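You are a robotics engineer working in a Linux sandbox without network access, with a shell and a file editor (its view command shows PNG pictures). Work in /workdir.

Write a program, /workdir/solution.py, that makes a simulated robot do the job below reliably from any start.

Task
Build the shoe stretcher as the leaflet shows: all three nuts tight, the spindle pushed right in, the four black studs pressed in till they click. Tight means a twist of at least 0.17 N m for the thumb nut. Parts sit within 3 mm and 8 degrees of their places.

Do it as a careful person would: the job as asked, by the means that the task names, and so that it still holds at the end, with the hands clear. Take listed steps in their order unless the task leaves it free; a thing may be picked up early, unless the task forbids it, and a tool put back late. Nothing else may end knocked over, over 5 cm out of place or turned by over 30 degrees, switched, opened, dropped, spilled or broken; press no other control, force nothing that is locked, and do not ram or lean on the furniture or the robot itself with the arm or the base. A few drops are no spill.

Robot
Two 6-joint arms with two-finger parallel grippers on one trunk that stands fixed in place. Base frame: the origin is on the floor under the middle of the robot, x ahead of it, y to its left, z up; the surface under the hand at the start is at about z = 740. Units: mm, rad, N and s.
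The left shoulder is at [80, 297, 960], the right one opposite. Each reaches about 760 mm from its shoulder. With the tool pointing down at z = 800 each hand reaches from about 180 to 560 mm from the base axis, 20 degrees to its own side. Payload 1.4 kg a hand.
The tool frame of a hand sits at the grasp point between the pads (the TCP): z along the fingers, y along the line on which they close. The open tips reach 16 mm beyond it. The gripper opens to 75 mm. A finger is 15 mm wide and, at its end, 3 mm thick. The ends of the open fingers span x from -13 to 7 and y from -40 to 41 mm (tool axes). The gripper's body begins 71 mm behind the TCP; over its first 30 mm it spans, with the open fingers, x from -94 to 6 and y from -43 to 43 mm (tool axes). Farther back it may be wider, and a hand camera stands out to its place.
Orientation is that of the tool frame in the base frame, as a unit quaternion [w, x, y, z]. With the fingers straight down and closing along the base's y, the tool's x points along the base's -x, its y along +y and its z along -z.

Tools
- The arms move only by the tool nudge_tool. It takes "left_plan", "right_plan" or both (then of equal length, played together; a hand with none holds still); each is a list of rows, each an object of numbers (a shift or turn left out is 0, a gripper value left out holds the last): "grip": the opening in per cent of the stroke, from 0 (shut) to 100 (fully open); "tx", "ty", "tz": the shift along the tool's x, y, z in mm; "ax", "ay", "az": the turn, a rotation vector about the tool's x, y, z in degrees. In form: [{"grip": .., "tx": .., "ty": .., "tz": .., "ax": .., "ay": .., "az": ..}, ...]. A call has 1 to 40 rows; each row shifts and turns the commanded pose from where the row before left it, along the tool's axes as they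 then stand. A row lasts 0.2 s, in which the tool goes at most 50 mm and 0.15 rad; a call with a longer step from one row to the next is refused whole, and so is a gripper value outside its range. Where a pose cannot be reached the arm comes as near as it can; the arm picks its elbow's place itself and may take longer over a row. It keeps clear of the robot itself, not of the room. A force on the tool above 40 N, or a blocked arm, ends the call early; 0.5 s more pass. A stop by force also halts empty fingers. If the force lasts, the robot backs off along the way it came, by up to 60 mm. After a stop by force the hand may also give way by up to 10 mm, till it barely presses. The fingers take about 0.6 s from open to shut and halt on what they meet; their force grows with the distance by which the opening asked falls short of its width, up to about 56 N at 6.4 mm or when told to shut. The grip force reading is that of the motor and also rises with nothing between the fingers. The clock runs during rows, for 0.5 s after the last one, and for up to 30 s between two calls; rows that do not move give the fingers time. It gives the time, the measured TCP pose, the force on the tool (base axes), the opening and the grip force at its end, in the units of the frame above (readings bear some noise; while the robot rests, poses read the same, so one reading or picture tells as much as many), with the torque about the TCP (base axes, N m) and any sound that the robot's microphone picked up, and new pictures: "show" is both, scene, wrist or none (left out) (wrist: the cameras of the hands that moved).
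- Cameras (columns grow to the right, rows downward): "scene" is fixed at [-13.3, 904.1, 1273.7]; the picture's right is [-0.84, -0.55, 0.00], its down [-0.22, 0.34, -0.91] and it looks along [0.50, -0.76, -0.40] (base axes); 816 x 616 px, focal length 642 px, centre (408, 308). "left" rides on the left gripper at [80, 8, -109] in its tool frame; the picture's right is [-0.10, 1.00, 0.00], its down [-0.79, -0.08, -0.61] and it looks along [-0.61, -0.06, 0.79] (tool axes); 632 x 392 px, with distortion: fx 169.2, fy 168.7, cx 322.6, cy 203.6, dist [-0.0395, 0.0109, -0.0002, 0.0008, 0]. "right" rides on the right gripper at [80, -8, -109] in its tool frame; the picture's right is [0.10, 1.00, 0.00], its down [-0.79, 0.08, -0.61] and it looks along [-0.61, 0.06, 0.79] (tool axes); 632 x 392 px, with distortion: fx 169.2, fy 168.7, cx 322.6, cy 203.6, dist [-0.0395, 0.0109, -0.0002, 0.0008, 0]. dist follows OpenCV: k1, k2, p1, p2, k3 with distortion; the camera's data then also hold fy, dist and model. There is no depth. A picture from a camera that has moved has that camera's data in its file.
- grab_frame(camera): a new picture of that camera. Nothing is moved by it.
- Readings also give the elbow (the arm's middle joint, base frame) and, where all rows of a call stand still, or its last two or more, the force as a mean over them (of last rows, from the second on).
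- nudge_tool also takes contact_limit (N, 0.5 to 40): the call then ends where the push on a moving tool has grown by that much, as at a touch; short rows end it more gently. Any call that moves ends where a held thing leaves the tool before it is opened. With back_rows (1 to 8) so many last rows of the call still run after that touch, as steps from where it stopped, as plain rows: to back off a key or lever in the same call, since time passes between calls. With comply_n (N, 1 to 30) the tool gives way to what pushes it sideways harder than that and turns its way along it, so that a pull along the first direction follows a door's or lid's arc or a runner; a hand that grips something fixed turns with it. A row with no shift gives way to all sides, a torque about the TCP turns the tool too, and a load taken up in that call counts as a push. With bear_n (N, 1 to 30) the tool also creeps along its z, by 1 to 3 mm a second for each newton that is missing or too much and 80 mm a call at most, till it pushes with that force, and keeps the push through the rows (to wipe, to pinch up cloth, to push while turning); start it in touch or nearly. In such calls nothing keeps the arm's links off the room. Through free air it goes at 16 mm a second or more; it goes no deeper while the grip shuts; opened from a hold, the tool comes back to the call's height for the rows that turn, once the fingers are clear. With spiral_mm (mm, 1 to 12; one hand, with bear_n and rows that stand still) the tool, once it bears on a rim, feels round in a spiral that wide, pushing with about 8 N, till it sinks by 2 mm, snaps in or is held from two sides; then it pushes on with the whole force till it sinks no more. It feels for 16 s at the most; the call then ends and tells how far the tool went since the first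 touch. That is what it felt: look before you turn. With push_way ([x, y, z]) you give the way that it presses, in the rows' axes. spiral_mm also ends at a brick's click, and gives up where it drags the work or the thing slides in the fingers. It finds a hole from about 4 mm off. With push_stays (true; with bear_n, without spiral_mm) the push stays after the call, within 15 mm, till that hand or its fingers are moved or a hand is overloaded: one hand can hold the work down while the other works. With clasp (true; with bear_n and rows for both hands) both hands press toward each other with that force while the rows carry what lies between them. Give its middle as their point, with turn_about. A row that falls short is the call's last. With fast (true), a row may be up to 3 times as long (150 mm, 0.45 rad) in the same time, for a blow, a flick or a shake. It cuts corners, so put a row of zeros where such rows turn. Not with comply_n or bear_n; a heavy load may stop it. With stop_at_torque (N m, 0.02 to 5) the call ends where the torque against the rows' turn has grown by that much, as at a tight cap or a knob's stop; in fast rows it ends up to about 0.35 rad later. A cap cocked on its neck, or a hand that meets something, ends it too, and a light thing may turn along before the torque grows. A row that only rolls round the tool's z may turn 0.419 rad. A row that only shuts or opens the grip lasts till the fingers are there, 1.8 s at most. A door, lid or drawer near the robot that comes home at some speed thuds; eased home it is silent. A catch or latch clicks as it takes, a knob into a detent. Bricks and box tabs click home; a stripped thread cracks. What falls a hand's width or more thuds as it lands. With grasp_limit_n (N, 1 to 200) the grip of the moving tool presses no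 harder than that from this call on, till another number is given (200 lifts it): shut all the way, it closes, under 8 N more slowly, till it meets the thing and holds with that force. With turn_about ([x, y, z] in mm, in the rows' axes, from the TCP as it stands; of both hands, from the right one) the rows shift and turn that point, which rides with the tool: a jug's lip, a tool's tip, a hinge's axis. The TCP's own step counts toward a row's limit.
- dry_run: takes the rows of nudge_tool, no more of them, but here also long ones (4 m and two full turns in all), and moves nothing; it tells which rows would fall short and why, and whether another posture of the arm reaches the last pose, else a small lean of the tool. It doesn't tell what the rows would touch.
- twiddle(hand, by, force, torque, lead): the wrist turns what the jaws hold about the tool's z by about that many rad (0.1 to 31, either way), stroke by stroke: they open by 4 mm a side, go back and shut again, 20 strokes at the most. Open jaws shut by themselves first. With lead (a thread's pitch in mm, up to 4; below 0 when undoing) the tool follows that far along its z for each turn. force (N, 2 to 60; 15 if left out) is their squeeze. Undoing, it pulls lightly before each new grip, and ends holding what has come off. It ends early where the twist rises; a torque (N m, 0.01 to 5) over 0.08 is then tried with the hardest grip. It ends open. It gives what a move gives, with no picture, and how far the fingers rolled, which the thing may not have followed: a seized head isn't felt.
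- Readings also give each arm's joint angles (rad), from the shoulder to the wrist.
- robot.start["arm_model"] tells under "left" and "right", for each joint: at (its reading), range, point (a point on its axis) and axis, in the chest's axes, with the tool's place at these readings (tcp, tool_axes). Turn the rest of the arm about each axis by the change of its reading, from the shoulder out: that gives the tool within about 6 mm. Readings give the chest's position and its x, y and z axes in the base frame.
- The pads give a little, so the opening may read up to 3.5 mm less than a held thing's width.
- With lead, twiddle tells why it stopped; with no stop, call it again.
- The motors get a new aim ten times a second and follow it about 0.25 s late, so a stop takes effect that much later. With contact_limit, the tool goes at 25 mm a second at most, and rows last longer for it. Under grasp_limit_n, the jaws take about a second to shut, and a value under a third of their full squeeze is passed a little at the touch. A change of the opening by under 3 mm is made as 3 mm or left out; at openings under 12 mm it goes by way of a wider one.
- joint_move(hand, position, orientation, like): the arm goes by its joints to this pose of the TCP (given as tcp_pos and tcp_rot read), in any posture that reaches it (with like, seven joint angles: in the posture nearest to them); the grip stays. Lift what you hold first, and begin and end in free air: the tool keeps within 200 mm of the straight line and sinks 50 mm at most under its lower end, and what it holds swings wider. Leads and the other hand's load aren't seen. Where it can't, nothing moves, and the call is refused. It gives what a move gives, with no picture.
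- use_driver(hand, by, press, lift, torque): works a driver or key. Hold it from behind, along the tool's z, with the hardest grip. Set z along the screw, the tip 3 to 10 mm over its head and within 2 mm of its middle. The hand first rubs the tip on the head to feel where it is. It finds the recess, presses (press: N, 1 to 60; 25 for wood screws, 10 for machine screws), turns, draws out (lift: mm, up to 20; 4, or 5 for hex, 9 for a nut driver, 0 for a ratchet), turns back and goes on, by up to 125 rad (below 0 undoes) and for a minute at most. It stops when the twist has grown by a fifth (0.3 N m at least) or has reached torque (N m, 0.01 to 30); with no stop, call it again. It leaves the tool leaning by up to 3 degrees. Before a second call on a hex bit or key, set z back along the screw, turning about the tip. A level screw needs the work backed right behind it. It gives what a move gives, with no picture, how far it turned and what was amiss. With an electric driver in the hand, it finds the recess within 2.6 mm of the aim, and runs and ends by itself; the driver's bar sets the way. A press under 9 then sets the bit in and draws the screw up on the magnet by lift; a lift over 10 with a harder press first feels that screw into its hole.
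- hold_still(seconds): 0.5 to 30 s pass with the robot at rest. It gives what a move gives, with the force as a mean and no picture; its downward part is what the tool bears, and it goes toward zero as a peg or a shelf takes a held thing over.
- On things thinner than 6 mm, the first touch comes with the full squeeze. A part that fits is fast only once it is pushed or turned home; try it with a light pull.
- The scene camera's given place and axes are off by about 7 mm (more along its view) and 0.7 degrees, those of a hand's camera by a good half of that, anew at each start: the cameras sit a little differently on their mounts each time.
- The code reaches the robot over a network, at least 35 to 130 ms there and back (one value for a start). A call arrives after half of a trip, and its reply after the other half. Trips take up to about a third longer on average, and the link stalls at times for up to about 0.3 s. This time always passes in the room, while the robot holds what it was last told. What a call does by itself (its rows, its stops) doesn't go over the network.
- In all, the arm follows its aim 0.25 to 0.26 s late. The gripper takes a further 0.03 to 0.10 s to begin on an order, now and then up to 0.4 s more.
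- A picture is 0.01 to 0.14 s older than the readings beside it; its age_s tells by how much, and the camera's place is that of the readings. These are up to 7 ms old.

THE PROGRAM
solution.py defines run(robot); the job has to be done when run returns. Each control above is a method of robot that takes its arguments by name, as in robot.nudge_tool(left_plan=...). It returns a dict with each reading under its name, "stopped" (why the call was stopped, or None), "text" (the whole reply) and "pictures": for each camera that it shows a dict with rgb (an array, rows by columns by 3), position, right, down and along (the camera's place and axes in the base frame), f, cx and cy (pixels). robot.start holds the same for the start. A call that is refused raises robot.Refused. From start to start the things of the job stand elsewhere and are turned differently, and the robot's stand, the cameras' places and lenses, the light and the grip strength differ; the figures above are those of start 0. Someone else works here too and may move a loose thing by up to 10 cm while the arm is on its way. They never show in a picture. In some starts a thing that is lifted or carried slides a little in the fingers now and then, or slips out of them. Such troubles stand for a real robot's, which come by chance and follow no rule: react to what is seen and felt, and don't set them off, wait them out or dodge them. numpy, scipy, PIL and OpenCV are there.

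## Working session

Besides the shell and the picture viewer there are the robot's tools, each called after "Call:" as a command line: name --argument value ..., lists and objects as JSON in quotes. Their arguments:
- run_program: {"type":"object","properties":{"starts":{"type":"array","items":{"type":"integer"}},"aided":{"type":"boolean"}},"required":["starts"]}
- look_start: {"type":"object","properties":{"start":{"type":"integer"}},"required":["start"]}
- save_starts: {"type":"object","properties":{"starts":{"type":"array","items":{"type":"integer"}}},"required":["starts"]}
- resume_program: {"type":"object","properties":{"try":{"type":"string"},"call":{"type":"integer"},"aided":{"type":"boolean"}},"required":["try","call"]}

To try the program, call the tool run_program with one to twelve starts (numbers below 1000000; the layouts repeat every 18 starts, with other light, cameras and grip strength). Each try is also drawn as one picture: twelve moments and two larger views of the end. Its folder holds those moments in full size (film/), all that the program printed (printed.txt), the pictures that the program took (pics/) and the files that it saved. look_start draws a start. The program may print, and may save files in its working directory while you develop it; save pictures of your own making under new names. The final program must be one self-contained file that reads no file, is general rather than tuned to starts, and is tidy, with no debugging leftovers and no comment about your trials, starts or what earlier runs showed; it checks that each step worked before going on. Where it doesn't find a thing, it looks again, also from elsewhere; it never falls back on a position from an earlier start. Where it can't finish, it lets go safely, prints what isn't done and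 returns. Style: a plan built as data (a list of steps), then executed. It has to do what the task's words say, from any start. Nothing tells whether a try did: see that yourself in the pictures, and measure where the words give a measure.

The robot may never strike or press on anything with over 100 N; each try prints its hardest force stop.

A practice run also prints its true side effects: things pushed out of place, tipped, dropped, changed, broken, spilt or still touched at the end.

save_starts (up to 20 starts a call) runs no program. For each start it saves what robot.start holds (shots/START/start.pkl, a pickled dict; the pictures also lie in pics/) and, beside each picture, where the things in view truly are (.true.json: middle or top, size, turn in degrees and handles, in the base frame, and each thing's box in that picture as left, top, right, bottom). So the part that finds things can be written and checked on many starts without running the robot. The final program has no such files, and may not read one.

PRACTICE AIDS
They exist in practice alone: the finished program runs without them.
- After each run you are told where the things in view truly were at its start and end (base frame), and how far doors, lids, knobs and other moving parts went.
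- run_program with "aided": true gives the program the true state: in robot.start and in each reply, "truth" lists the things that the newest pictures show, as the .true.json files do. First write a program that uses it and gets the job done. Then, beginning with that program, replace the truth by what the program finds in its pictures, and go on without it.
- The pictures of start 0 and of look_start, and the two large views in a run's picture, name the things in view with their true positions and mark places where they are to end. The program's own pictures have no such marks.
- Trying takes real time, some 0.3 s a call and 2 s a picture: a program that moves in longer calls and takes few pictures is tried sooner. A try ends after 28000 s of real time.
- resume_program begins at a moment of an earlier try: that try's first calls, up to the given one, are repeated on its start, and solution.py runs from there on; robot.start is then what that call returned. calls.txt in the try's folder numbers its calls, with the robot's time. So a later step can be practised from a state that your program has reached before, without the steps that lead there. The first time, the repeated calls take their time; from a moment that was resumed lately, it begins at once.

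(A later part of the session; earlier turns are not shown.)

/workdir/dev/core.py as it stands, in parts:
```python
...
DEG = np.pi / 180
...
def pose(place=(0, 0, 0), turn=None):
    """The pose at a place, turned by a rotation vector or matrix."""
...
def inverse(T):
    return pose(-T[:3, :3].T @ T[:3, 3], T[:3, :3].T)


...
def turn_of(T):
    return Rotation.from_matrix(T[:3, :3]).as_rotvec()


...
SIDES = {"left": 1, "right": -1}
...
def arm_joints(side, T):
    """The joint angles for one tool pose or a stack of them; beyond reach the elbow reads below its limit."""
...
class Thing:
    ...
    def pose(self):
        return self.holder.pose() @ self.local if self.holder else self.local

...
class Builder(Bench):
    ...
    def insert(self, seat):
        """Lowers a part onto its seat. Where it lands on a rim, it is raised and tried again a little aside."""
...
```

```bash
cd /workdir; cat src/p1_shapes.py; cat src/p2_arm.py src/p5_site.py src/lab.py
```

```text
# ---------------------------------------------------------------- shapes

BLUE, WOOD, BRASS, BLACK, RED, WHITE, STEEL, BARE, HOLE = range(9)


def thin(points, mm):
    return points[np.unique((points / mm).round(), axis=0, return_index=True)[1]]


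def prism(corners, low, high):
    return [(x, y, z) for x, y in corners for z in (low, high)]


def box(x0, x1, y0, y1, low, high):
    return prism(itertools.product((x0, x1), (y0, y1)), low, high)


def lathe(profile, x=0.0, y=0.0, sides=24):
    """A round body from (radius, height) pairs."""
    angles = np.arange(sides) * 2 * np.pi / sides
    grow = np.cos(np.pi / sides) ** -0.5
    return [(x + r * grow * np.cos(a), y + r * grow * np.sin(a), z) for r, z in profile for a in angles]


def lathe_x(profile, sides=24):
    return np.array(lathe(profile, sides=sides))[:, [2, 0, 1]]


def rounded(corners, radii, steps=6):
    corners, out = np.array(corners, float), []
    for i, (p, r) in enumerate(zip(corners, radii)):
        a, b = unit(corners[i - 1] - p), unit(corners[(i + 1) % len(corners)] - p)
        half = np.arccos(a @ b) / 2
        centre = p + unit(a + b) * r / np.sin(half)
        u, v = p + a * r / np.tan(half) - centre, p + b * r / np.tan(half) - centre
        out += [centre + unit(u * (1 - t) + v * t) * r for t in np.linspace(0, 1, steps)]
    return out


class Shape:
    """A union of convex solids with round marks on it, and sample points along its edges."""

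    def __init__(self, solids, marks=(), step=1.5, crease=40, axis=None, twofold=False):
        self.axis, self.twofold = axis, twofold
        self.planes, self.corners, self.colours, rows = [], [], [], []
        for k, (points, colour) in enumerate(solids):
            hull = ConvexHull(np.array(points, float))
            self.planes.append(np.unique(hull.equations.round(5), axis=0))
            self.corners.append(hull.points[hull.vertices])
            self.colours.append(colour)
            rows += [(*row, colour, k) for row in self._edges(hull, step, crease)]
        rows = np.array(rows)
        outside = np.ones(len(rows), bool)
        for (k, planes), normal in itertools.product(enumerate(self.planes), (rows[:, 6:9], rows[:, 9:12])):
            probe = rows[:, :3] + 0.15 * normal
            outside &= (rows[:, -1] == k) | ((probe @ planes[:, :3].T + planes[:, 3]).max(1) > 0.05)
        self._take(np.array([*rows[outside], *((*row, HOLE, -1) for mark in marks for row in self._mark(*mark))]))

    def _take(self, rows):
        self.rows = rows
        self.points, self.tangents, self.face_a, self.face_b = np.split(rows[:, :12], 4, axis=1)
        self.lengths, self.sharp, self.colour = rows[:, 12], rows[:, 13] > 0, rows[:, 14].astype(int)
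        self.vertices = np.vstack(self.corners)
        self.middle = (self.vertices.min(0) + self.vertices.max(0)) / 2
        self.radius = norm(self.vertices - self.middle).max()
        self.balls = [(c.mean(0), norm(c - c.mean(0)).max()) for c in self.corners]
        self.probes = thin(self.points, 4)

    @staticmethod
    def _edges(hull, step, crease):
        normals = hull.equations[:, :3]
        for f, (triangle, neighbours) in enumerate(zip(hull.simplices, hull.neighbors)):
            for j, g in enumerate(neighbours):
                bend = normals[f] @ normals[g]
                if g > f and bend < 1 - 1e-7:
                    a, b = hull.points[triangle[j - 2]], hull.points[triangle[j - 1]]
                    length = norm(b - a)
                    count = max(1, round(length / step))
                    for t in (np.arange(count) + 0.5) / count:
                        yield (*(a + t * (b - a)), *((b - a) / length), *normals[f], *normals[g],
                               length / count, bend < np.cos(crease * DEG))

    @staticmethod
    def _mark(centre, normal, radius):
        u = unit(np.cross(normal, (0.3, 0.5, 0.1)))
        count = round(2 * np.pi * radius)
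        for a in np.arange(count) * 2 * np.pi / count:
            out = np.cos(a) * u + np.sin(a) * np.cross(normal, u)
            yield (*(centre + radius * out), *np.cross(normal, out), *normal, *out, 1.0, False)

    def laden(self, load):
        """This shape joined with others, given as (kind, pose) pairs."""
        if not load:
            return self
        whole, rows = copy.copy(self), [self.rows]
        for kind, T in load:
            part = SHAPES[kind]
            whole.planes = whole.planes + [planes @ inverse(T) for planes in part.planes]
            whole.corners = whole.corners + [carry(T, corners) for corners in part.corners]
            whole.colours = whole.colours + part.colours
            rows.append(np.c_[carry(T, part.points), part.rows[:, 3:12] @ np.kron(np.eye(3), T[:3, :3].T),
                              part.rows[:, 12:]])
        whole._take(np.vstack(rows))
        return whole

    def hides(self, eye, points):
        """Which points lie behind this shape, seen from the eye."""
        far = norm(points - eye)
        rays, hidden = (points - eye) / far[:, None], np.zeros(len(points), bool)
        for planes, (centre, radius) in zip(self.planes, self.balls):
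            along = rays @ (centre - eye)
            near = (centre - eye) @ (centre - eye) - along ** 2 < radius ** 2
            i = np.flatnonzero(near & (along - radius < far) & ~hidden)
            if len(i):
                slope = rays[i] @ planes[:, :3].T
                slope[np.abs(slope) < 1e-9] = 1e-9
                hit = -(planes[:, :3] @ eye + planes[:, 3] + 0.05) / slope
                enter, leave = np.where(slope < 0, hit, -1e9).max(1), np.where(slope > 0, hit, 1e9).min(1)
                hidden[i] = (enter < leave) & (enter < far[i] - 0.8) & (leave > 0)
        return hidden

    def visible(self, eye):
        """The edge points seen from the eye, and which of them are on the silhouette."""
        to_eye = unit(eye - self.points)
        a, b = (to_eye * self.face_a).sum(1), (to_eye * self.face_b).sum(1)
        mark = self.colour == HOLE
        rim = (a * b < 0) & ~mark
        i = np.flatnonzero(rim | (self.sharp & (a > 0) & (b > 0)) | (mark & (a > 0.25)))
        i = i[~self.hides(eye, self.points[i])]
        return i, rim[i]

    def body_centre(self, colour):
        corners = np.vstack([corners for corners, c in zip(self.corners, self.colours) if c == colour])
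        return (corners.min(0) + corners.max(0)) / 2

    def twins(self):
        """The turns that leave it as it is."""
        if self.axis is not None:
            return [spin(self.axis, angle) for angle in range(0, 360, 15)]
        return [spin(Z, angle) for angle in ((0, 180) if self.twofold else (0,))]

    def alike(self, A, B):
        """Of the poses that look the same as A, the nearest to B."""
        if self.axis is not None:
            *vector, scalar = Rotation.from_matrix(A[:3, :3].T @ B[:3, :3]).as_quat()
            return A @ spin(self.axis, 2 * np.arctan2(self.axis @ vector, scalar) / DEG)
        return min((A @ twin for twin in self.twins()), key=lambda T: gap_between(T, B)[1])

    def lying(self, up):
        """Its pose on a level surface, with its middle over the origin and this direction of its own upward."""
        T = pose(turn=Rotation.align_vectors([Z], [unit(up)])[0].as_matrix())
        return shift(*-carry(T, self.middle)[:2], -carry(T, self.vertices)[:, 2].min()) @ T


def frame_shape():
    plate = rounded([(9.9, -30.9), (107.7, -23.9), (107.7, 23.9), (9.9, 30.9)], [6] * 4)
    pins = [(27, 24, 2.9, 50.6), (27, -24, 2.9, 50.6), (-90, 13.5, 2.9, 49.8), (-90, -13.5, 2.45, 14.9),
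            (98, 16, 2.45, 8.9), (98, -16, 2.45, 8.9)]
    solids = [(box(-107.9, -73.1, -23.9, 23.9, 0, 3.5), BLUE), (box(-74, 11, -8.95, 8.95, 0, 3.5), BLUE),
              (prism(plate, 0, 3.5), BLUE)]
    return Shape(solids + [(lathe([(r, 2.5), (r, h - 0.6), (r - 0.6, h)], x, y, 16), STEEL) for x, y, r, h in pins])


TOE_HOLE = (-53.0, 2.0, 30.8)
TOE_SOCKETS = ((-8.0, 3.1, 34.9), (32.0, -5.9, 30.3))


def toe_shape(side):
    stations = (-66, -40, -10, 20, 40, 52, 60, 66)
    width = PchipInterpolator(stations, (30.2, 36.4, 39.6, 40.8, 35.3, 29.2, 21.7, 10.1))
    height = PchipInterpolator(stations, (34.9, 37.0, 35.1, 31.1, 27.6, 23.1, 17.9, 8.6))
    points, inner = [], -20.9
    for x in (-66, -53, -40, -25, -10, 5, 20, 30, 40, 46, 52, 56, 60, 63, 66):
        w, h = width(x), height(x)
        points += [(x, inner, 0), (x, inner + 0.935 * w, 0)]
        points += [(x, inner + w * np.cos(a) ** 0.49, h * (0.07 + 0.93 * np.sin(a) ** 0.49))
                   for a in np.linspace(0, np.pi / 2, 9)]
    planes = np.unique(ConvexHull(points).equations.round(7), axis=0)
    solids = []
    for x0, x1, y0, top in ((-67, -37.3, -11.5, 30.8), (-38.3, -22.8, -17, 50), (-23.8, 6.5, -9.5, 50),
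                            (5.5, 70, inner, 50)):
        cuts = [[-1, 0, 0, x0], [1, 0, 0, -x1], [0, -1, 0, y0], [0, 0, 1, -top]]
        piece = HalfspaceIntersection(np.vstack([planes, cuts]), np.array([(x0 + x1) / 2, y0 + 2, 5.0]))
        solids.append((piece.intersections * [1, side, 1], WOOD))
    solids += [(lathe([(5.5, z - 6), (5.5, z)], x, side * y), BRASS) for x, y, z in TOE_SOCKETS]
    marks = [((x, side * y, z), Z, r) for (x, y, z), r in zip((TOE_HOLE, *TOE_SOCKETS), (3.35, 2.8, 2.8))]
    return Shape(solids, marks, crease=55)


def heel_shape():
    def section(e):
        corners = [(-17.4 + e, -24.6 + e), (17.8 - e, -24.6 + e), (17.8 - e, 24.6 - e), (-17.4 + e, 24.6 - e)]
        return rounded(corners, [8.2 - e, 3 - e / 2, 3 - e / 2, 17.4 - e], 7)

    marks = [((2.1, 13.5, 33.2), Z, 3.3), ((-17.4, 0, 14.2), -X, 4.1), ((17.8, 0, 14.2), X, 4.1)]
    return Shape([(prism(section(0), 0, 31.7) + prism(section(1.5), 0, 33.2), WOOD)], marks, crease=50)


def finger_shape(side):
    def section(z, back, inner, outer):
        return [(7, 0, z), (7, side * outer, z), (back, side * inner, z), (back, side * max(outer * 0.7, inner + 0.5), z)]

    tip = section(14.5, -6.7, 0, 2.3) + [(x, side * y, 16) for x in (5.4, -4.7) for y in (0, 1.6)]
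    middle = section(-11.6, -26.3, 0, 7)
    root = section(-44.5, -63.9, 5.3, 20.7) + section(-58, -63.9, 7.5, 26)
    return Shape([(tip + middle, BLACK), (middle + root, BLACK)], crease=179)


SHAPES = {
    "frame": frame_shape(),
    "left toe": toe_shape(1),
    "right toe": toe_shape(-1),
    "heel": heel_shape(),
    "wedge": Shape([(prism([(x, s * y) for x, y in ((-13.4, 11.8), (2, 11.8), (13.1, 5.9)) for s in (1, -1)],
                           0, 39.2), BLACK)], [((-13.4, 0, 14), -X, 4.5)]),
    "bearing": Shape([(box(-10.8, 10.8, -9.8, 9.8, 0, 29.6), BRASS)],
                     [((10.8 * s, 0, 14.3), s * X, 4.5) for s in (1, -1)], twofold=True),
    "link": Shape([(box(-11.8, 11.8, -31.9, 31.9, 0, 3.6), STEEL)],
                  [((0, 24 * s, 3.6), Z, 3.55) for s in (1, -1)], twofold=True),
    "nut": Shape([(lathe([(10.3, 4.3), (11.3, 5.3), (11.3, 12.6), (10.3, 13.6)], sides=32), BRASS),
                  (lathe([(7.2, 0), (7.2, 5.3)]), BRASS)],
                 [((0, 0, 13.6), Z, 3.1), ((0, 0, 0), -Z, 3.1)], crease=50, axis=Z),
    "stud": Shape([(lathe([(7.8, 6), (7.8, 15), (6.3, 18.5), (4.1, 19.7)]), BLACK),
                   (lathe([(2.4, 0), (2.4, 7)], sides=12), BLACK)], crease=60, axis=Z),
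    "spindle": Shape([(lathe_x([(3.85, -58.4), (3.85, 117.7), (2.1, 120.2)], 16), STEEL),
                      (lathe_x([(7.9, -57.4), (8.7, -74)]), RED),
                      (lathe_x([(8.7, -74), (12.3, -95), (11.9, -113), (6.9, -119.7)]), RED)],
                     crease=70, axis=X),
    "board": Shape([(box(-119.9, 119.9, -64.8, 64.8, 0, 7.2), WOOD)], step=3),
    "rack": Shape([(box(-75, 75, -19.85, 19.85, 0, 13.3), WOOD)], step=3, twofold=True),
    "leaflet": Shape([([(x, y + back, z) for x in (-210, 210) for y, z in ((0, 0), (135, 265)) for back in (0, 60)],
                       WHITE)], step=8),
}
FINGERS = {side: finger_shape(side) for side in (1, -1)}
PALM = Shape([(box(-94, 12, -45, 45, -101, -70), BLACK), (box(-90, 12, -68, 68, -80, -58), BLACK),
              (lathe([(32, -100), (32, -260)], -44, 0, 8), BLACK)], step=10)
CAMERA = Shape([([(x, y, z) for x, z in ((94, -98), (66, -119), (82, -141), (110, -119)) for y in (-26, 26)], BLACK),
                (box(-12, 70, -14, 14, -142, -120), BLACK)], step=10)
SIX_WAYS = (Z, X, -X, Y, -Y, -Z)
LOOKS = {
    "board": (WOOD, [Z]),
    "frame": (BLUE, [Z]),
    "rack": (WOOD, [Z]),
    "left toe": (WOOD, [Z, (0.09, 1, 0), -Y, (-0.11, 0, -1)]),
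    "right toe": (WOOD, [Z, (0.09, -1, 0), Y, (-0.11, 0, -1)]),
    "heel": (WOOD, SIX_WAYS),
    "wedge": (BLACK, SIX_WAYS),
    "bearing": (BRASS, [Z, X, Y]),
    "nut": (BRASS, [Z, -Z, X, (0.79, 0, 0.61)]),
    "stud": (BLACK, [X, (0.75, 0, 0.66), -Z]),
    "spindle": (RED, [(-0.04, 0, 1)]),
    "link": (STEEL, [Z]),
}
COUNTS = {**dict.fromkeys(LOOKS, 1), "nut": 3, "stud": 4}
HOLDERS = {
    "frame": [],
    "board": [("link", flat(70.1, -16.8, 90, 18)), ("spindle", shift(-9, 44.4, 24))],
    "rack": [("stud", shift(x, 0, 8)) for x in (-54, -18, 18, 54)],
}


# ---------------------------------------------------------------- arm geometry

SIDES = {"left": 1, "right": -1}
JOINT_LOW = np.array([-2.58, -1.53, 0.42, -1.53, -1.53, -2.05])
JOINT_HIGH = np.array([2.58, 2.05, 3.05, 1.53, 1.53, 2.05])
UPPER_ARM, FOREARM, WRIST = 264.0, (245.0, 60.0), 74.0
FLANGE = np.array([-44.0, 0.0, -166.3])
DOWN = spin(Y, 180)


def arm_base(side):
    return np.array([60.0, 300.0 * side, 960.0])


def arm_chain(side, q):
    """The frames of the six joints, then that of the tool."""
    links = ((arm_base(side), Z * q[0]), (X * 20, Y * q[1]), (Z * UPPER_ARM, Y * (q[2] - np.pi / 2)),
             ((FOREARM[0], 0, FOREARM[1]), Y * (q[3] - np.pi / 2)), (-Z * WRIST, X * q[4]), ((0, 0, 0), Z * q[5]),
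             (FLANGE, Y * np.pi))
    return list(itertools.accumulate((pose(*link) for link in links), np.matmul))


def arm_joints(side, T):
    """The joint angles for one tool pose or a stack of them; beyond reach the elbow reads below its limit."""
    M = T[..., :3, :3] @ DOWN[:3, :3]
    wrist = T[..., :3, 3] - M @ FLANGE - arm_base(side)
    yaw = np.arctan2(wrist[..., 1], wrist[..., 0])
    c, s = np.cos(yaw)[..., None], np.sin(yaw)[..., None]
    out, across = c * M[..., 0, :] + s * M[..., 1, :], c * M[..., 1, :] - s * M[..., 0, :]
    pitch = np.arctan2(out[..., 2], M[..., 2, 2])
    r = np.hypot(wrist[..., 0], wrist[..., 1]) - 20 + WRIST * np.sin(pitch)
    z = wrist[..., 2] + WRIST * np.cos(pitch)
    forearm = np.hypot(*FOREARM)
    bend = np.arccos(np.clip((r * r + z * z - UPPER_ARM ** 2 - forearm ** 2) / (2 * UPPER_ARM * forearm), -1, 1))
    shoulder = np.arctan2(r, z) - np.arctan2(forearm * np.sin(bend), UPPER_ARM + forearm * np.cos(bend))
    elbow = bend + np.arctan2(FOREARM[1], FOREARM[0])
    return np.stack([yaw, shoulder, elbow, pitch - shoulder - elbow + np.pi,
                     np.arcsin(np.clip(-across[..., 2], -1, 1)), np.arctan2(across[..., 0], across[..., 1])], -1)


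def tool_pose(place, yaw=0.0, tilt=0.0, lean=0.0):
    """Fingers down with the camera behind them as seen along the yaw, then tilted forward and leant aside."""
    return pose(place, Z * yaw * DEG) @ spin(Y, -tilt) @ spin(X, lean) @ DOWN


# ---------------------------------------------------------------- the table as a map

CELL, MAP_CORNER, MAP_SIZE = 2.5, np.array([-150.0, -850.0]), np.array([520, 680])
MAP_POINTS = np.moveaxis(np.indices(MAP_SIZE), 0, 2) * CELL + MAP_CORNER
PLATFORM_EDGE, PLATFORM_TOP = 172, 878


def lookup(chart, points):
    cells = np.clip(np.rint((points[..., :2] - MAP_CORNER) / CELL).astype(int), 0, MAP_SIZE - 1)
    return chart[cells[..., 0], cells[..., 1]]


def widen(chart, mm):
    size = 2 * round(mm / CELL) + 1
    return cv2.dilate(chart, cv2.getStructuringElement(cv2.MORPH_ELLIPSE, (size, size)))


def room_in(mask):
    """For each cell of a mask, the distance to its border."""
    return cv2.distanceTransform(mask.astype(np.uint8), cv2.DIST_L2, 5) * CELL


def relief(bodies):
    """The height of whatever is uppermost in each cell: the table, the robot's stand or one of the bodies."""
    chart = np.where(MAP_POINTS[..., 0] < PLATFORM_EDGE, PLATFORM_TOP, TABLE).astype(np.float32)
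    for shape, T in bodies:
        for corners, planes in zip(shape.corners, shape.planes):
            cells = (carry(T, corners)[:, :2] - MAP_CORNER) / CELL
            window = tuple(slice(max(int(a), 0), max(int(b) + 2, 0)) for a, b in zip(cells.min(0), cells.max(0)))
            a, b, c, d = (planes @ inverse(T)).T
            depth = -(MAP_POINTS[window] @ [a, b] + d) + 0.4 * CELL * np.hypot(a, b)
            top = np.where(c > 0, depth / np.maximum(c, 1e-6), np.inf).min(2)
            bottom = np.where(c <= 0, depth / np.minimum(c, -1e-6), -np.inf).max(2)
            chart[window] = np.maximum(chart[window], np.where(top > bottom, top, TABLE))
    return chart


def chart_colour(views, colour):
    """For each cell of the table's plane, the most that any of the views shows of a colour there."""
    points, chart = np.dstack([MAP_POINTS, np.full(MAP_SIZE, TABLE)]), np.zeros(MAP_SIZE, np.float32)
    for view in views:
        seen = carry(inverse(view.pose), points)
        pixels = view.pixels(seen)
        shown = view.inside(pixels) & (seen[..., 2] > 0.35 * norm(seen))
        chart = np.maximum(chart, sample(view.colours[..., colour].copy(), pixels) * shown)
    return chart


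def table_room(bare):
    """How far each cell lies inside the edges of the table."""
    mask = cv2.morphologyEx((bare > 0.6).astype(np.uint8), cv2.MORPH_OPEN, np.ones((13, 13)))
    outline = max(cv2.findContours(mask, cv2.RETR_EXTERNAL, cv2.CHAIN_APPROX_SIMPLE)[0], key=cv2.contourArea)
    return room_in(paint([cv2.convexHull(outline)], MAP_SIZE[::-1]))


def leaflet_pose(bare, white):
    """The leaflet's lower edge is where a white strip of its width rises from bare table."""
    along, ends = np.arange(-200, 201, 20), (-240, -225, 225, 240)
    sheet = np.array([(x, y, 0) for x in along for y in (8, 16, 24)])
    around = np.array([(x, y, 0) for x in along for y in (-8, -16)] + [(x, y, 0) for x in ends for y in (4, 12, 20)] * 2)
    places, contrast, best = MAP_POINTS[260:460:2, 200:480:2].reshape(-1, 1, 2), white - bare, (-1, None)
    for yaw in range(-124, -54, 4):
        inner, outer = (lookup(contrast, places + carry(spin(Z, yaw), points)[:, :2]) for points in (sheet, around))
        score = inner.mean(1) - np.minimum(outer, 0).mean(1) - 2 * np.maximum(outer, 0).mean(1)
        if score.max() > best[0]:
            best = (score.max(), flat(*places[score.argmax(), 0], yaw))
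    return best[1] if best[0] > 0.8 else None
import pickle, time, os, io, sys
np.set_printoptions(precision=1,suppress=True,linewidth=200)
NAMES={'stretcher frame':'frame','heel block':'heel','wedge':'wedge','brass bearing':'bearing','link plate':'link','thumb nut':'nut','pressure stud':'stud','spindle board':'board','plug block':'rack','spindle':'spindle','left toe block':'left toe','right toe block':'right toe'}
def truepose(t):
    k=NAMES[t['name']]; x,y,z=t['centre']
    return flat(x,y,t['yaw'],764. if k=='spindle' else t['foot_top_z'][0])
def drawview(view,objs,sc=2,screens=()):
    im=cv2.resize(np.clip(view.image[...,::-1]-20,0,255).astype(np.uint8),None,fx=sc,fy=sc,interpolation=cv2.INTER_CUBIC)
    for k,(sh,T) in enumerate(objs):
        o=view.outline(sh,T,[b for j,b in enumerate(objs) if j!=k]+list(screens),spacing=2.5)
        for (u,v),r in zip((o.pixels+.5)*sc-.5,o.rim): cv2.circle(im,(int(u*16),int(v*16)),10,(0,255,0) if r else (255,0,255),-1,cv2.LINE_AA,4)
    return im
def seed(world,truth):
    for t in truth:
        k=NAMES.get(t['name'])
        if k and not any(u.kind==k and norm(u.pose()[:2,3]-t['centre'][:2])<12 for u in world.things):
            T=truepose(t); d=on_table(T,.6,1.)
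            if k in('spindle','link','stud'): d=d+scatter(.3,.3)
            Thing(world,k,T,d)
def show(T): return f'{T[:3,3].round()} y{yaw_of(T):.0f}'+(f' up{T[2,:3]}' if T[2,2]<.98 else '')
def showtool(T): return f'{T[:3,3].round()} z{T[:3,2]} yaw{yaw_of(T@DOWN):.0f}'
```

```bash
cd /workdir; export OMP_NUM_THREADS=1; cat > dev/lg.py <<'EOF'
import pickle,cv2,numpy as np
def load(run,pics=False):
    out=[]
    with open(f'/workdir/runs/{run}/log.pk','rb') as f:
        while True:
            try: e=pickle.load(f)
            except EOFError: break
            if pics:
                for p in (e[3].get('pictures') or {}).values(): p['rgb']=cv2.imdecode(p['rgb'],-1)
            out.append(e)
    return out
EOF
cat > w/drift.py <<'EOF'
import sys; sys.path.insert(0,'/workdir/dev')
from core import *; import lg
np.set_printoptions(precision=2,suppress=True)
L=lg.load(sys.argv[1]); h=sys.argv[2]
def rd(r):
    w,x,y,z=r[h+'_tcp_rot']; return pose(r[h+'_tcp_pos'],Rotation.from_quat([x,y,z,w]).as_matrix())
A=rd(L[0][3]); B=A.copy(); C=A.copy()
for n,name,k,r in L[1:]:
    if name=='joint_move' and k['hand']==h: print(n,'sync')
    if name=='nudge_tool' and h+'_plan' in k:
        rows=k[h+'_plan']
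        for row in rows:
            t=[row[a] for a in('tx','ty','tz')]; w=np.array([row[a] for a in('ax','ay','az')])*DEG
            A=A@pose(t,w); B=B@pose(turn=w)@pose(t)
        R=rd(r)
        if n%int(sys.argv[3])==0 or len(rows)>8: print(n,len(rows),'A',A[:3,3]-R[:3,3],turn_of(A@inverse(R))/DEG,'B',B[:3,3]-R[:3,3],r['stopped'])
EOF
python w/drift.py 019_start2 left 6 | head -70
```

```text
4 10 A [0.87 0.89 0.76] [-0.12 -0.41 -0.16] B [-7.47 -4.01  9.78] None
6 7 A [-0.32  0.94  0.12] [-0.1  -0.25  0.02] B [-12.26   0.04  18.83] None
8 9 A [-0.23  1.81 -0.1 ] [-0.2  -0.14 -0.16] B [-30.76  -9.45  19.91] None
16 20 A [-0.19 -0.22 -1.38] [ 0.03 -0.16  0.02] B [-70.93 -26.57  23.04] None
18 20 A [-1.7  -2.2   2.94] [-0.17 -0.21 -0.11] B [-111.64  -46.89   32.4 ] None
22 11 A [-0.41 -0.11 -3.17] [-0.08  0.42  0.04] B [-131.13  -57.4    28.97] None
24 11 A [1.13 0.77 0.17] [-0.04 -0.15 -0.15] B [-149.27  -70.52   35.69] None
28 23 A [ 1.36 -0.26 -3.19] [0.05 0.19 0.03] B [-173.16  -94.4    47.32] None
30 9 A [ 1.68 -1.53 -1.6 ] [-0.02 -0.05 -0.03] B [-185.88  -94.71   51.17] None
34 18 A [-0.59 -0.9  -0.08] [ 0.18  0.04 -0.28] B [-222.6   -67.37   59.38] None
36 23 A [ 0.09 -0.72 -1.73] [ 0.02  0.05 -0.04] B [-241.17  -70.77   54.75] None
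42 3 A [ 2.42 -4.7  12.07] [-1.17 -0.8  -0.26] B [-238.85  -74.7    68.54] None
44 17 A [1.99 0.42 7.78] [-0.16 -0.61  0.19] B [-244.53  -67.57   64.47] None
48 4 A [1.54 0.19 4.28] [-0.27 -0.62  0.04] B [-244.98  -67.8    60.97] None
50 22 A [-1.   -1.8  -1.54] [-0.14  0.05  0.03] B [-306.15  -90.69   56.34] None
102 10 A [-0.25 -1.96  1.2 ] [-0.1  -0.07 -0.16] B [-318.4   -91.61   59.53] None
108 3 A [ 1.8  -1.02  2.11] [ 0.01 -0.15 -0.25] B [-316.38  -90.65   60.43] None
110 15 A [0.46 0.86 0.2 ] [-0.06 -0.05 -0.08] B [-363.28  -96.45   59.71] None
114 4 A [ 0.32  0.59 -6.36] [0.04 0.28 0.04] B [-363.43  -96.73   53.14] None
126 4 A [-2.29  0.06  1.79] [-0.18  0.09 -0.58] B [-366.04  -97.24   61.29] None
132 8 A [-1.97  1.5  -6.83] [-0.   -0.18 -0.36] B [-365.74  -95.83   52.67] None
138 8 A [-3.94  1.75 -6.96] [ 0.16  0.09 -0.19] B [-367.65  -95.58   52.55] None
140 25 A [-2.44  1.3  -3.02] [-0.41  0.03  0.16] B [-403.64  -75.8    57.1 ] None
144 4 A [-1.21  1.23  0.67] [-0.39 -0.42 -0.25] B [-402.41  -75.88   60.78] None
150 3 A [-2.71  0.83 -3.64] [-0.35  0.08 -0.29] B [-403.89  -76.28   56.46] None
154 26 A [-2.01  1.91  0.24] [-0.31 -0.29 -0.36] B [-436.58  -51.06   61.11] None
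156 3 A [-2.55  2.63 -2.46] [-0.07 -0.32 -0.24] B [-437.11  -50.33   58.41] None
162 8 A [-2.97  2.7  -7.21] [ 0.03 -0.07 -0.04] B [-437.54  -50.27   53.66] None
168 8 A [-3.36  2.93 -6.85] [-0.24 -0.15 -0.18] B [-437.9   -50.03   54.02] None
174 8 A [-1.35  2.16 -7.33] [-0.38 -0.28  0.32] B [-435.91  -50.79   53.54] None
180 8 A [-1.86  3.68 -7.35] [0.17 0.22 0.05] B [-436.42  -49.31   53.52] None
184 25 A [ 0.98  2.09 -1.07] [-0.42 -0.44  0.08] B [-471.31  -30.48   60.4 ] None
186 5 A [-0.81  3.17 -5.28] [-0.54 -0.13  0.19] B [-473.09  -29.4    56.19] None
192 3 A [-1.41  2.1  -6.82] [-0.27  0.28 -0.12] B [-473.62  -30.51   54.59] None
204 3 A [-0.15  3.16 -5.46] [-0.24 -0.43 -0.17] B [-472.09  -29.04   56.02] None
210 4 A [0.6  3.38 0.17] [-0.23 -0.43 -0.18] B [-471.34  -28.83   61.65] None
216 1 A [-0.29  3.71 -4.16] [-0.37 -0.1  -0.19] B [-472.37  -28.8    56.76] None
218 14 A [-3.28  3.33 -4.83] [-0.3  -0.2  -0.08] B [-467.78  -20.37   55.44] None
```

```bash
cd /workdir; export OMP_NUM_THREADS=1; cat > w/drift2.py <<'EOF'
import sys; sys.path.insert(0,'/workdir/dev')
from core import *; import lg
np.set_printoptions(precision=2,suppress=True,linewidth=200)
L=lg.load(sys.argv[1]); h=sys.argv[2]; side=SIDES[h]
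def rd(r):
    w,x,y,z=r[h+'_tcp_rot']; return pose(r[h+'_tcp_pos'],Rotation.from_quat([x,y,z,w]).as_matrix())
A=rd(L[0][3])
for n,name,k,r in L[1:]:
    if name=='joint_move' and k['hand']==h: print(n,'sync')
    if name=='nudge_tool' and h+'_plan' in k:
        rows=k[h+'_plan']
        for row in rows:
            t=[row[a] for a in('tx','ty','tz')]; w=np.array([row[a] for a in('ax','ay','az')])*DEG
            A=A@pose(t,w)
        R=rd(r)
        if int(sys.argv[3])<=n<=int(sys.argv[4]): print(n,len(rows),'aim',A[:3,3].round(1),'lag',(A[:3,3]-R[:3,3]).round(1),'dq',(arm_joints(side,A)-arm_joints(side,R))/DEG,np.round(r[h+'_force']))
EOF
python w/drift2.py 019_start2 left 102 156
```

```text
102 10 aim [246.5 248.5 828.6] lag [-0.2 -2.   1.2] dq [-0.45 -0.25 -0.08  0.24 -0.09  0.29] [-0. -1.  0.]
104 3 aim [246.8 247.6 792.7] lag [-1.  -1.9 -0.9] dq [-0.38  0.22  0.08 -0.15 -0.19  0.24] [-1.  0.  0.]
106 3 aim [245.9 246.3 782.1] lag [-2.1 -1.4 -0.9] dq [-0.52  0.2   0.14  0.03  0.1   0.4 ] [-0.  0.  0.]
107 1 aim [245.9 246.3 782.1] lag [-0.8 -1.1 -0.5] dq [-0.37  0.1   0.06 -0.05  0.07  0.26] [ 0. -1.  2.]
108 3 aim [245.9 246.3 804.1] lag [ 1.8 -1.   2.1] dq [-0.25 -0.15 -0.53  0.55  0.04 -0.  ] [ 1. -0. -2.]
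110 15 aim [321.7 -66.2 841.3] lag [0.5 0.9 0.2] dq [ 0.09 -0.3   0.51 -0.29  0.01 -0.17] [-2.  2. -0.]
112 3 aim [322.4 -66.1 831. ] lag [-0.2  0.7 -1.9] dq [ 0.07  0.44 -0.33  0.3  -0.1   0.02] [ 0.  1. -0.]
114 4 aim [322.3 -65.5 819.2] lag [ 0.3  0.6 -6.4] dq [ 0.14  0.48  0.57 -0.86 -0.21 -0.11] [ 2. -3.  5.]
115 8 aim [322.6 -65.8 818.6] lag [-0.7  0.3 -6.7] dq [-0.1   0.35  0.9  -1.09  0.13  0.06] [ 2. -2.  4.]
116 8 aim [321.5 -66.5 818.3] lag [-1.2  0.1 -7.4] dq [-0.13  0.42  0.94 -1.12 -0.02 -0.19] [ 1. -2.  2.]
117 8 aim [323.1 -66.8 818.7] lag [-0.6  0.2 -7.1] dq [-0.03  0.8   0.17 -0.53 -0.09 -0.12] [ 1. -4.  4.]
118 8 aim [321.8 -65.4 818.9] lag [-1.8 -0.3 -6.9] dq [-0.13 -0.15  1.84 -1.86 -0.16  0.23] [ 1. -1.  3.]
119 4 aim [321.7 -67.4 831.8] lag [-1.2 -0.6  0.7] dq [-0.12 -0.27  0.32 -0.19 -0.05  0.32] [-2.  1. -1.]
121 5 aim [320.8 -67.4 818.9] lag [-1.5 -0.4 -6.6] dq [-0.11  0.13  1.25 -1.38 -0.19  0.02] [ 3. -3.  3.]
122 8 aim [322.8 -65.8 818.4] lag [-0.8 -0.6 -7. ] dq [-0.12 -0.09  1.7  -1.88 -0.11 -0.45] [ 1. -2.  3.]
123 8 aim [320.3 -65.9 818.4] lag [-2.1  0.5 -7.3] dq [-0.15  0.07  1.58 -1.45 -0.13 -0.22] [ 2. -2.  4.]
124 8 aim [322.3 -67.8 818.8] lag [-2.4  0.6 -6.3] dq [-0.13 -0.42  2.24 -1.87 -0.17  0.16] [ 2. -2.  4.]
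125 8 aim [322.1 -64.9 818. ] lag [-1.4  1.5 -7.5] dq [ 0.03 -0.51  2.64 -2.23 -0.27 -0.38] [ 3. -5.  3.]
126 4 aim [320.5 -67.1 831.5] lag [-2.3  0.1  1.8] dq [-0.21 -0.72  0.93 -0.3  -0.17 -0.37] [ 1. -1. -0.]
128 5 aim [319.7 -67.8 818.7] lag [-3.3  0.8 -6.8] dq [-0.3  -0.4   2.34 -1.82 -0.05 -0.27] [0. 0. 2.]
129 8 aim [323.  -67.2 818.5] lag [-2.6  1.  -6.8] dq [-0.15  0.03  1.55 -1.25 -0.1   0.15] [ 1. -2.  3.]
130 8 aim [320.  -65.4 818.4] lag [-2.8  1.9 -7.1] dq [-0.17 -0.3   2.25 -1.68  0.05  0.06] [ 0. -1.  3.]
131 8 aim [321.3 -68.7 818.6] lag [-3.   1.1 -6.6] dq [-0.23 -0.11  1.79 -1.35 -0.09 -0.19] [ 2. -2.  2.]
132 8 aim [323.1 -65.3 818.2] lag [-2.   1.5 -6.8] dq [-0.17 -0.63  2.76 -2.23  0.15 -0.19] [-2.  3.  4.]
133 4 aim [319.5 -66.6 831. ] lag [-2.8  0.7  1. ] dq [-0.19 -1.22  2.01 -1.07 -0.14  0.1 ] [ 0.  1. -1.]
135 5 aim [319.1 -66.8 818. ] lag [-3.2  1.  -7.2] dq [-0.24 -0.55  2.69 -2.16 -0.03  0.18] [-0.  1.  3.]
136 8 aim [322.9 -68.2 818.2] lag [-3.6  2.4 -6.6] dq [-0.21 -0.77  3.02 -2.02  0.02  0.09] [ 1. -3.  5.]
137 8 aim [321.3 -64.4 817.7] lag [-3.2  0.8 -7.8] dq [-0.33 -0.66  3.01 -2.5   0.11 -0.13] [-4.  4.  2.]
138 8 aim [320.3 -68.4 818.5] lag [-3.9  1.8 -7. ] dq [-0.29 -0.67  2.91 -2.06  0.01  0.1 ] [ 2. -3.  3.]
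139 8 aim [323.8 -66.3 818.5] lag [-3.2  3.  -7. ] dq [-0.08 -0.93  3.4  -2.3  -0.09  0.04] [ 3. -6.  2.]
140 25 aim [525.4 255.3 798.5] lag [-2.4  1.3 -3. ] dq [ 0.3  -0.5   1.74 -1.21 -0.41 -0.14] [ 1. -0. -0.]
142 5 aim [525.4 255.  779.6] lag [-2.3  1.1 -3.3] dq [ 0.29 -0.47  1.78 -1.37 -0.46 -0.14] [ 0. -0.  0.]
143 1 aim [525.4 255.  779.6] lag [-2.7  1.2 -2.2] dq [ 0.26 -0.54  1.65 -1.11 -0.36 -0.42] [ 1. -1.  0.]
144 4 aim [525.4 255.  829.6] lag [-1.2  1.2  0.7] dq [ 0.26 -0.94  1.63 -1.11 -0.37 -0.52] [ 1.  0. -2.]
146 3 aim [527.9 254.4 828.4] lag [-2.7  1.1 -2.6] dq [ 0.22 -0.71  1.98 -1.22 -0.3  -0.35] [4. 1. 1.]
148 3 aim [528.1 253.9 792.4] lag [-3.6  1.2 -4.2] dq [ 0.21 -0.32  1.66 -0.99 -0.23 -0.36] [ 1. -0.  1.]
150 3 aim [526.1 254.1 781.6] lag [-2.7  0.8 -3.6] dq [ 0.2  -0.32  1.55 -1.15 -0.35 -0.5 ] [ 1. -1. -0.]
151 1 aim [526.1 254.1 781.6] lag [-3.1  1.  -3.5] dq [ 0.21 -0.26  1.42 -0.92 -0.31 -0.45] [ 3. -0.  1.]
152 3 aim [526.1 254.1 803.6] lag [-0.3  1.3  5.3] dq [ 0.24 -1.3   1.25 -0.64 -0.27 -0.48] [-1.  1. -0.]
154 26 aim [321.9 -67.  843.2] lag [-2.   1.9  0.2] dq [-0.13 -1.79  3.28 -1.9   0.07 -0.23] [0. 1. 0.]
156 3 aim [322.  -67.  833.5] lag [-2.5  2.6 -2.5] dq [-0.17 -1.68  3.72 -2.29  0.23 -0.06] [ 0. -1.  0.]
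```

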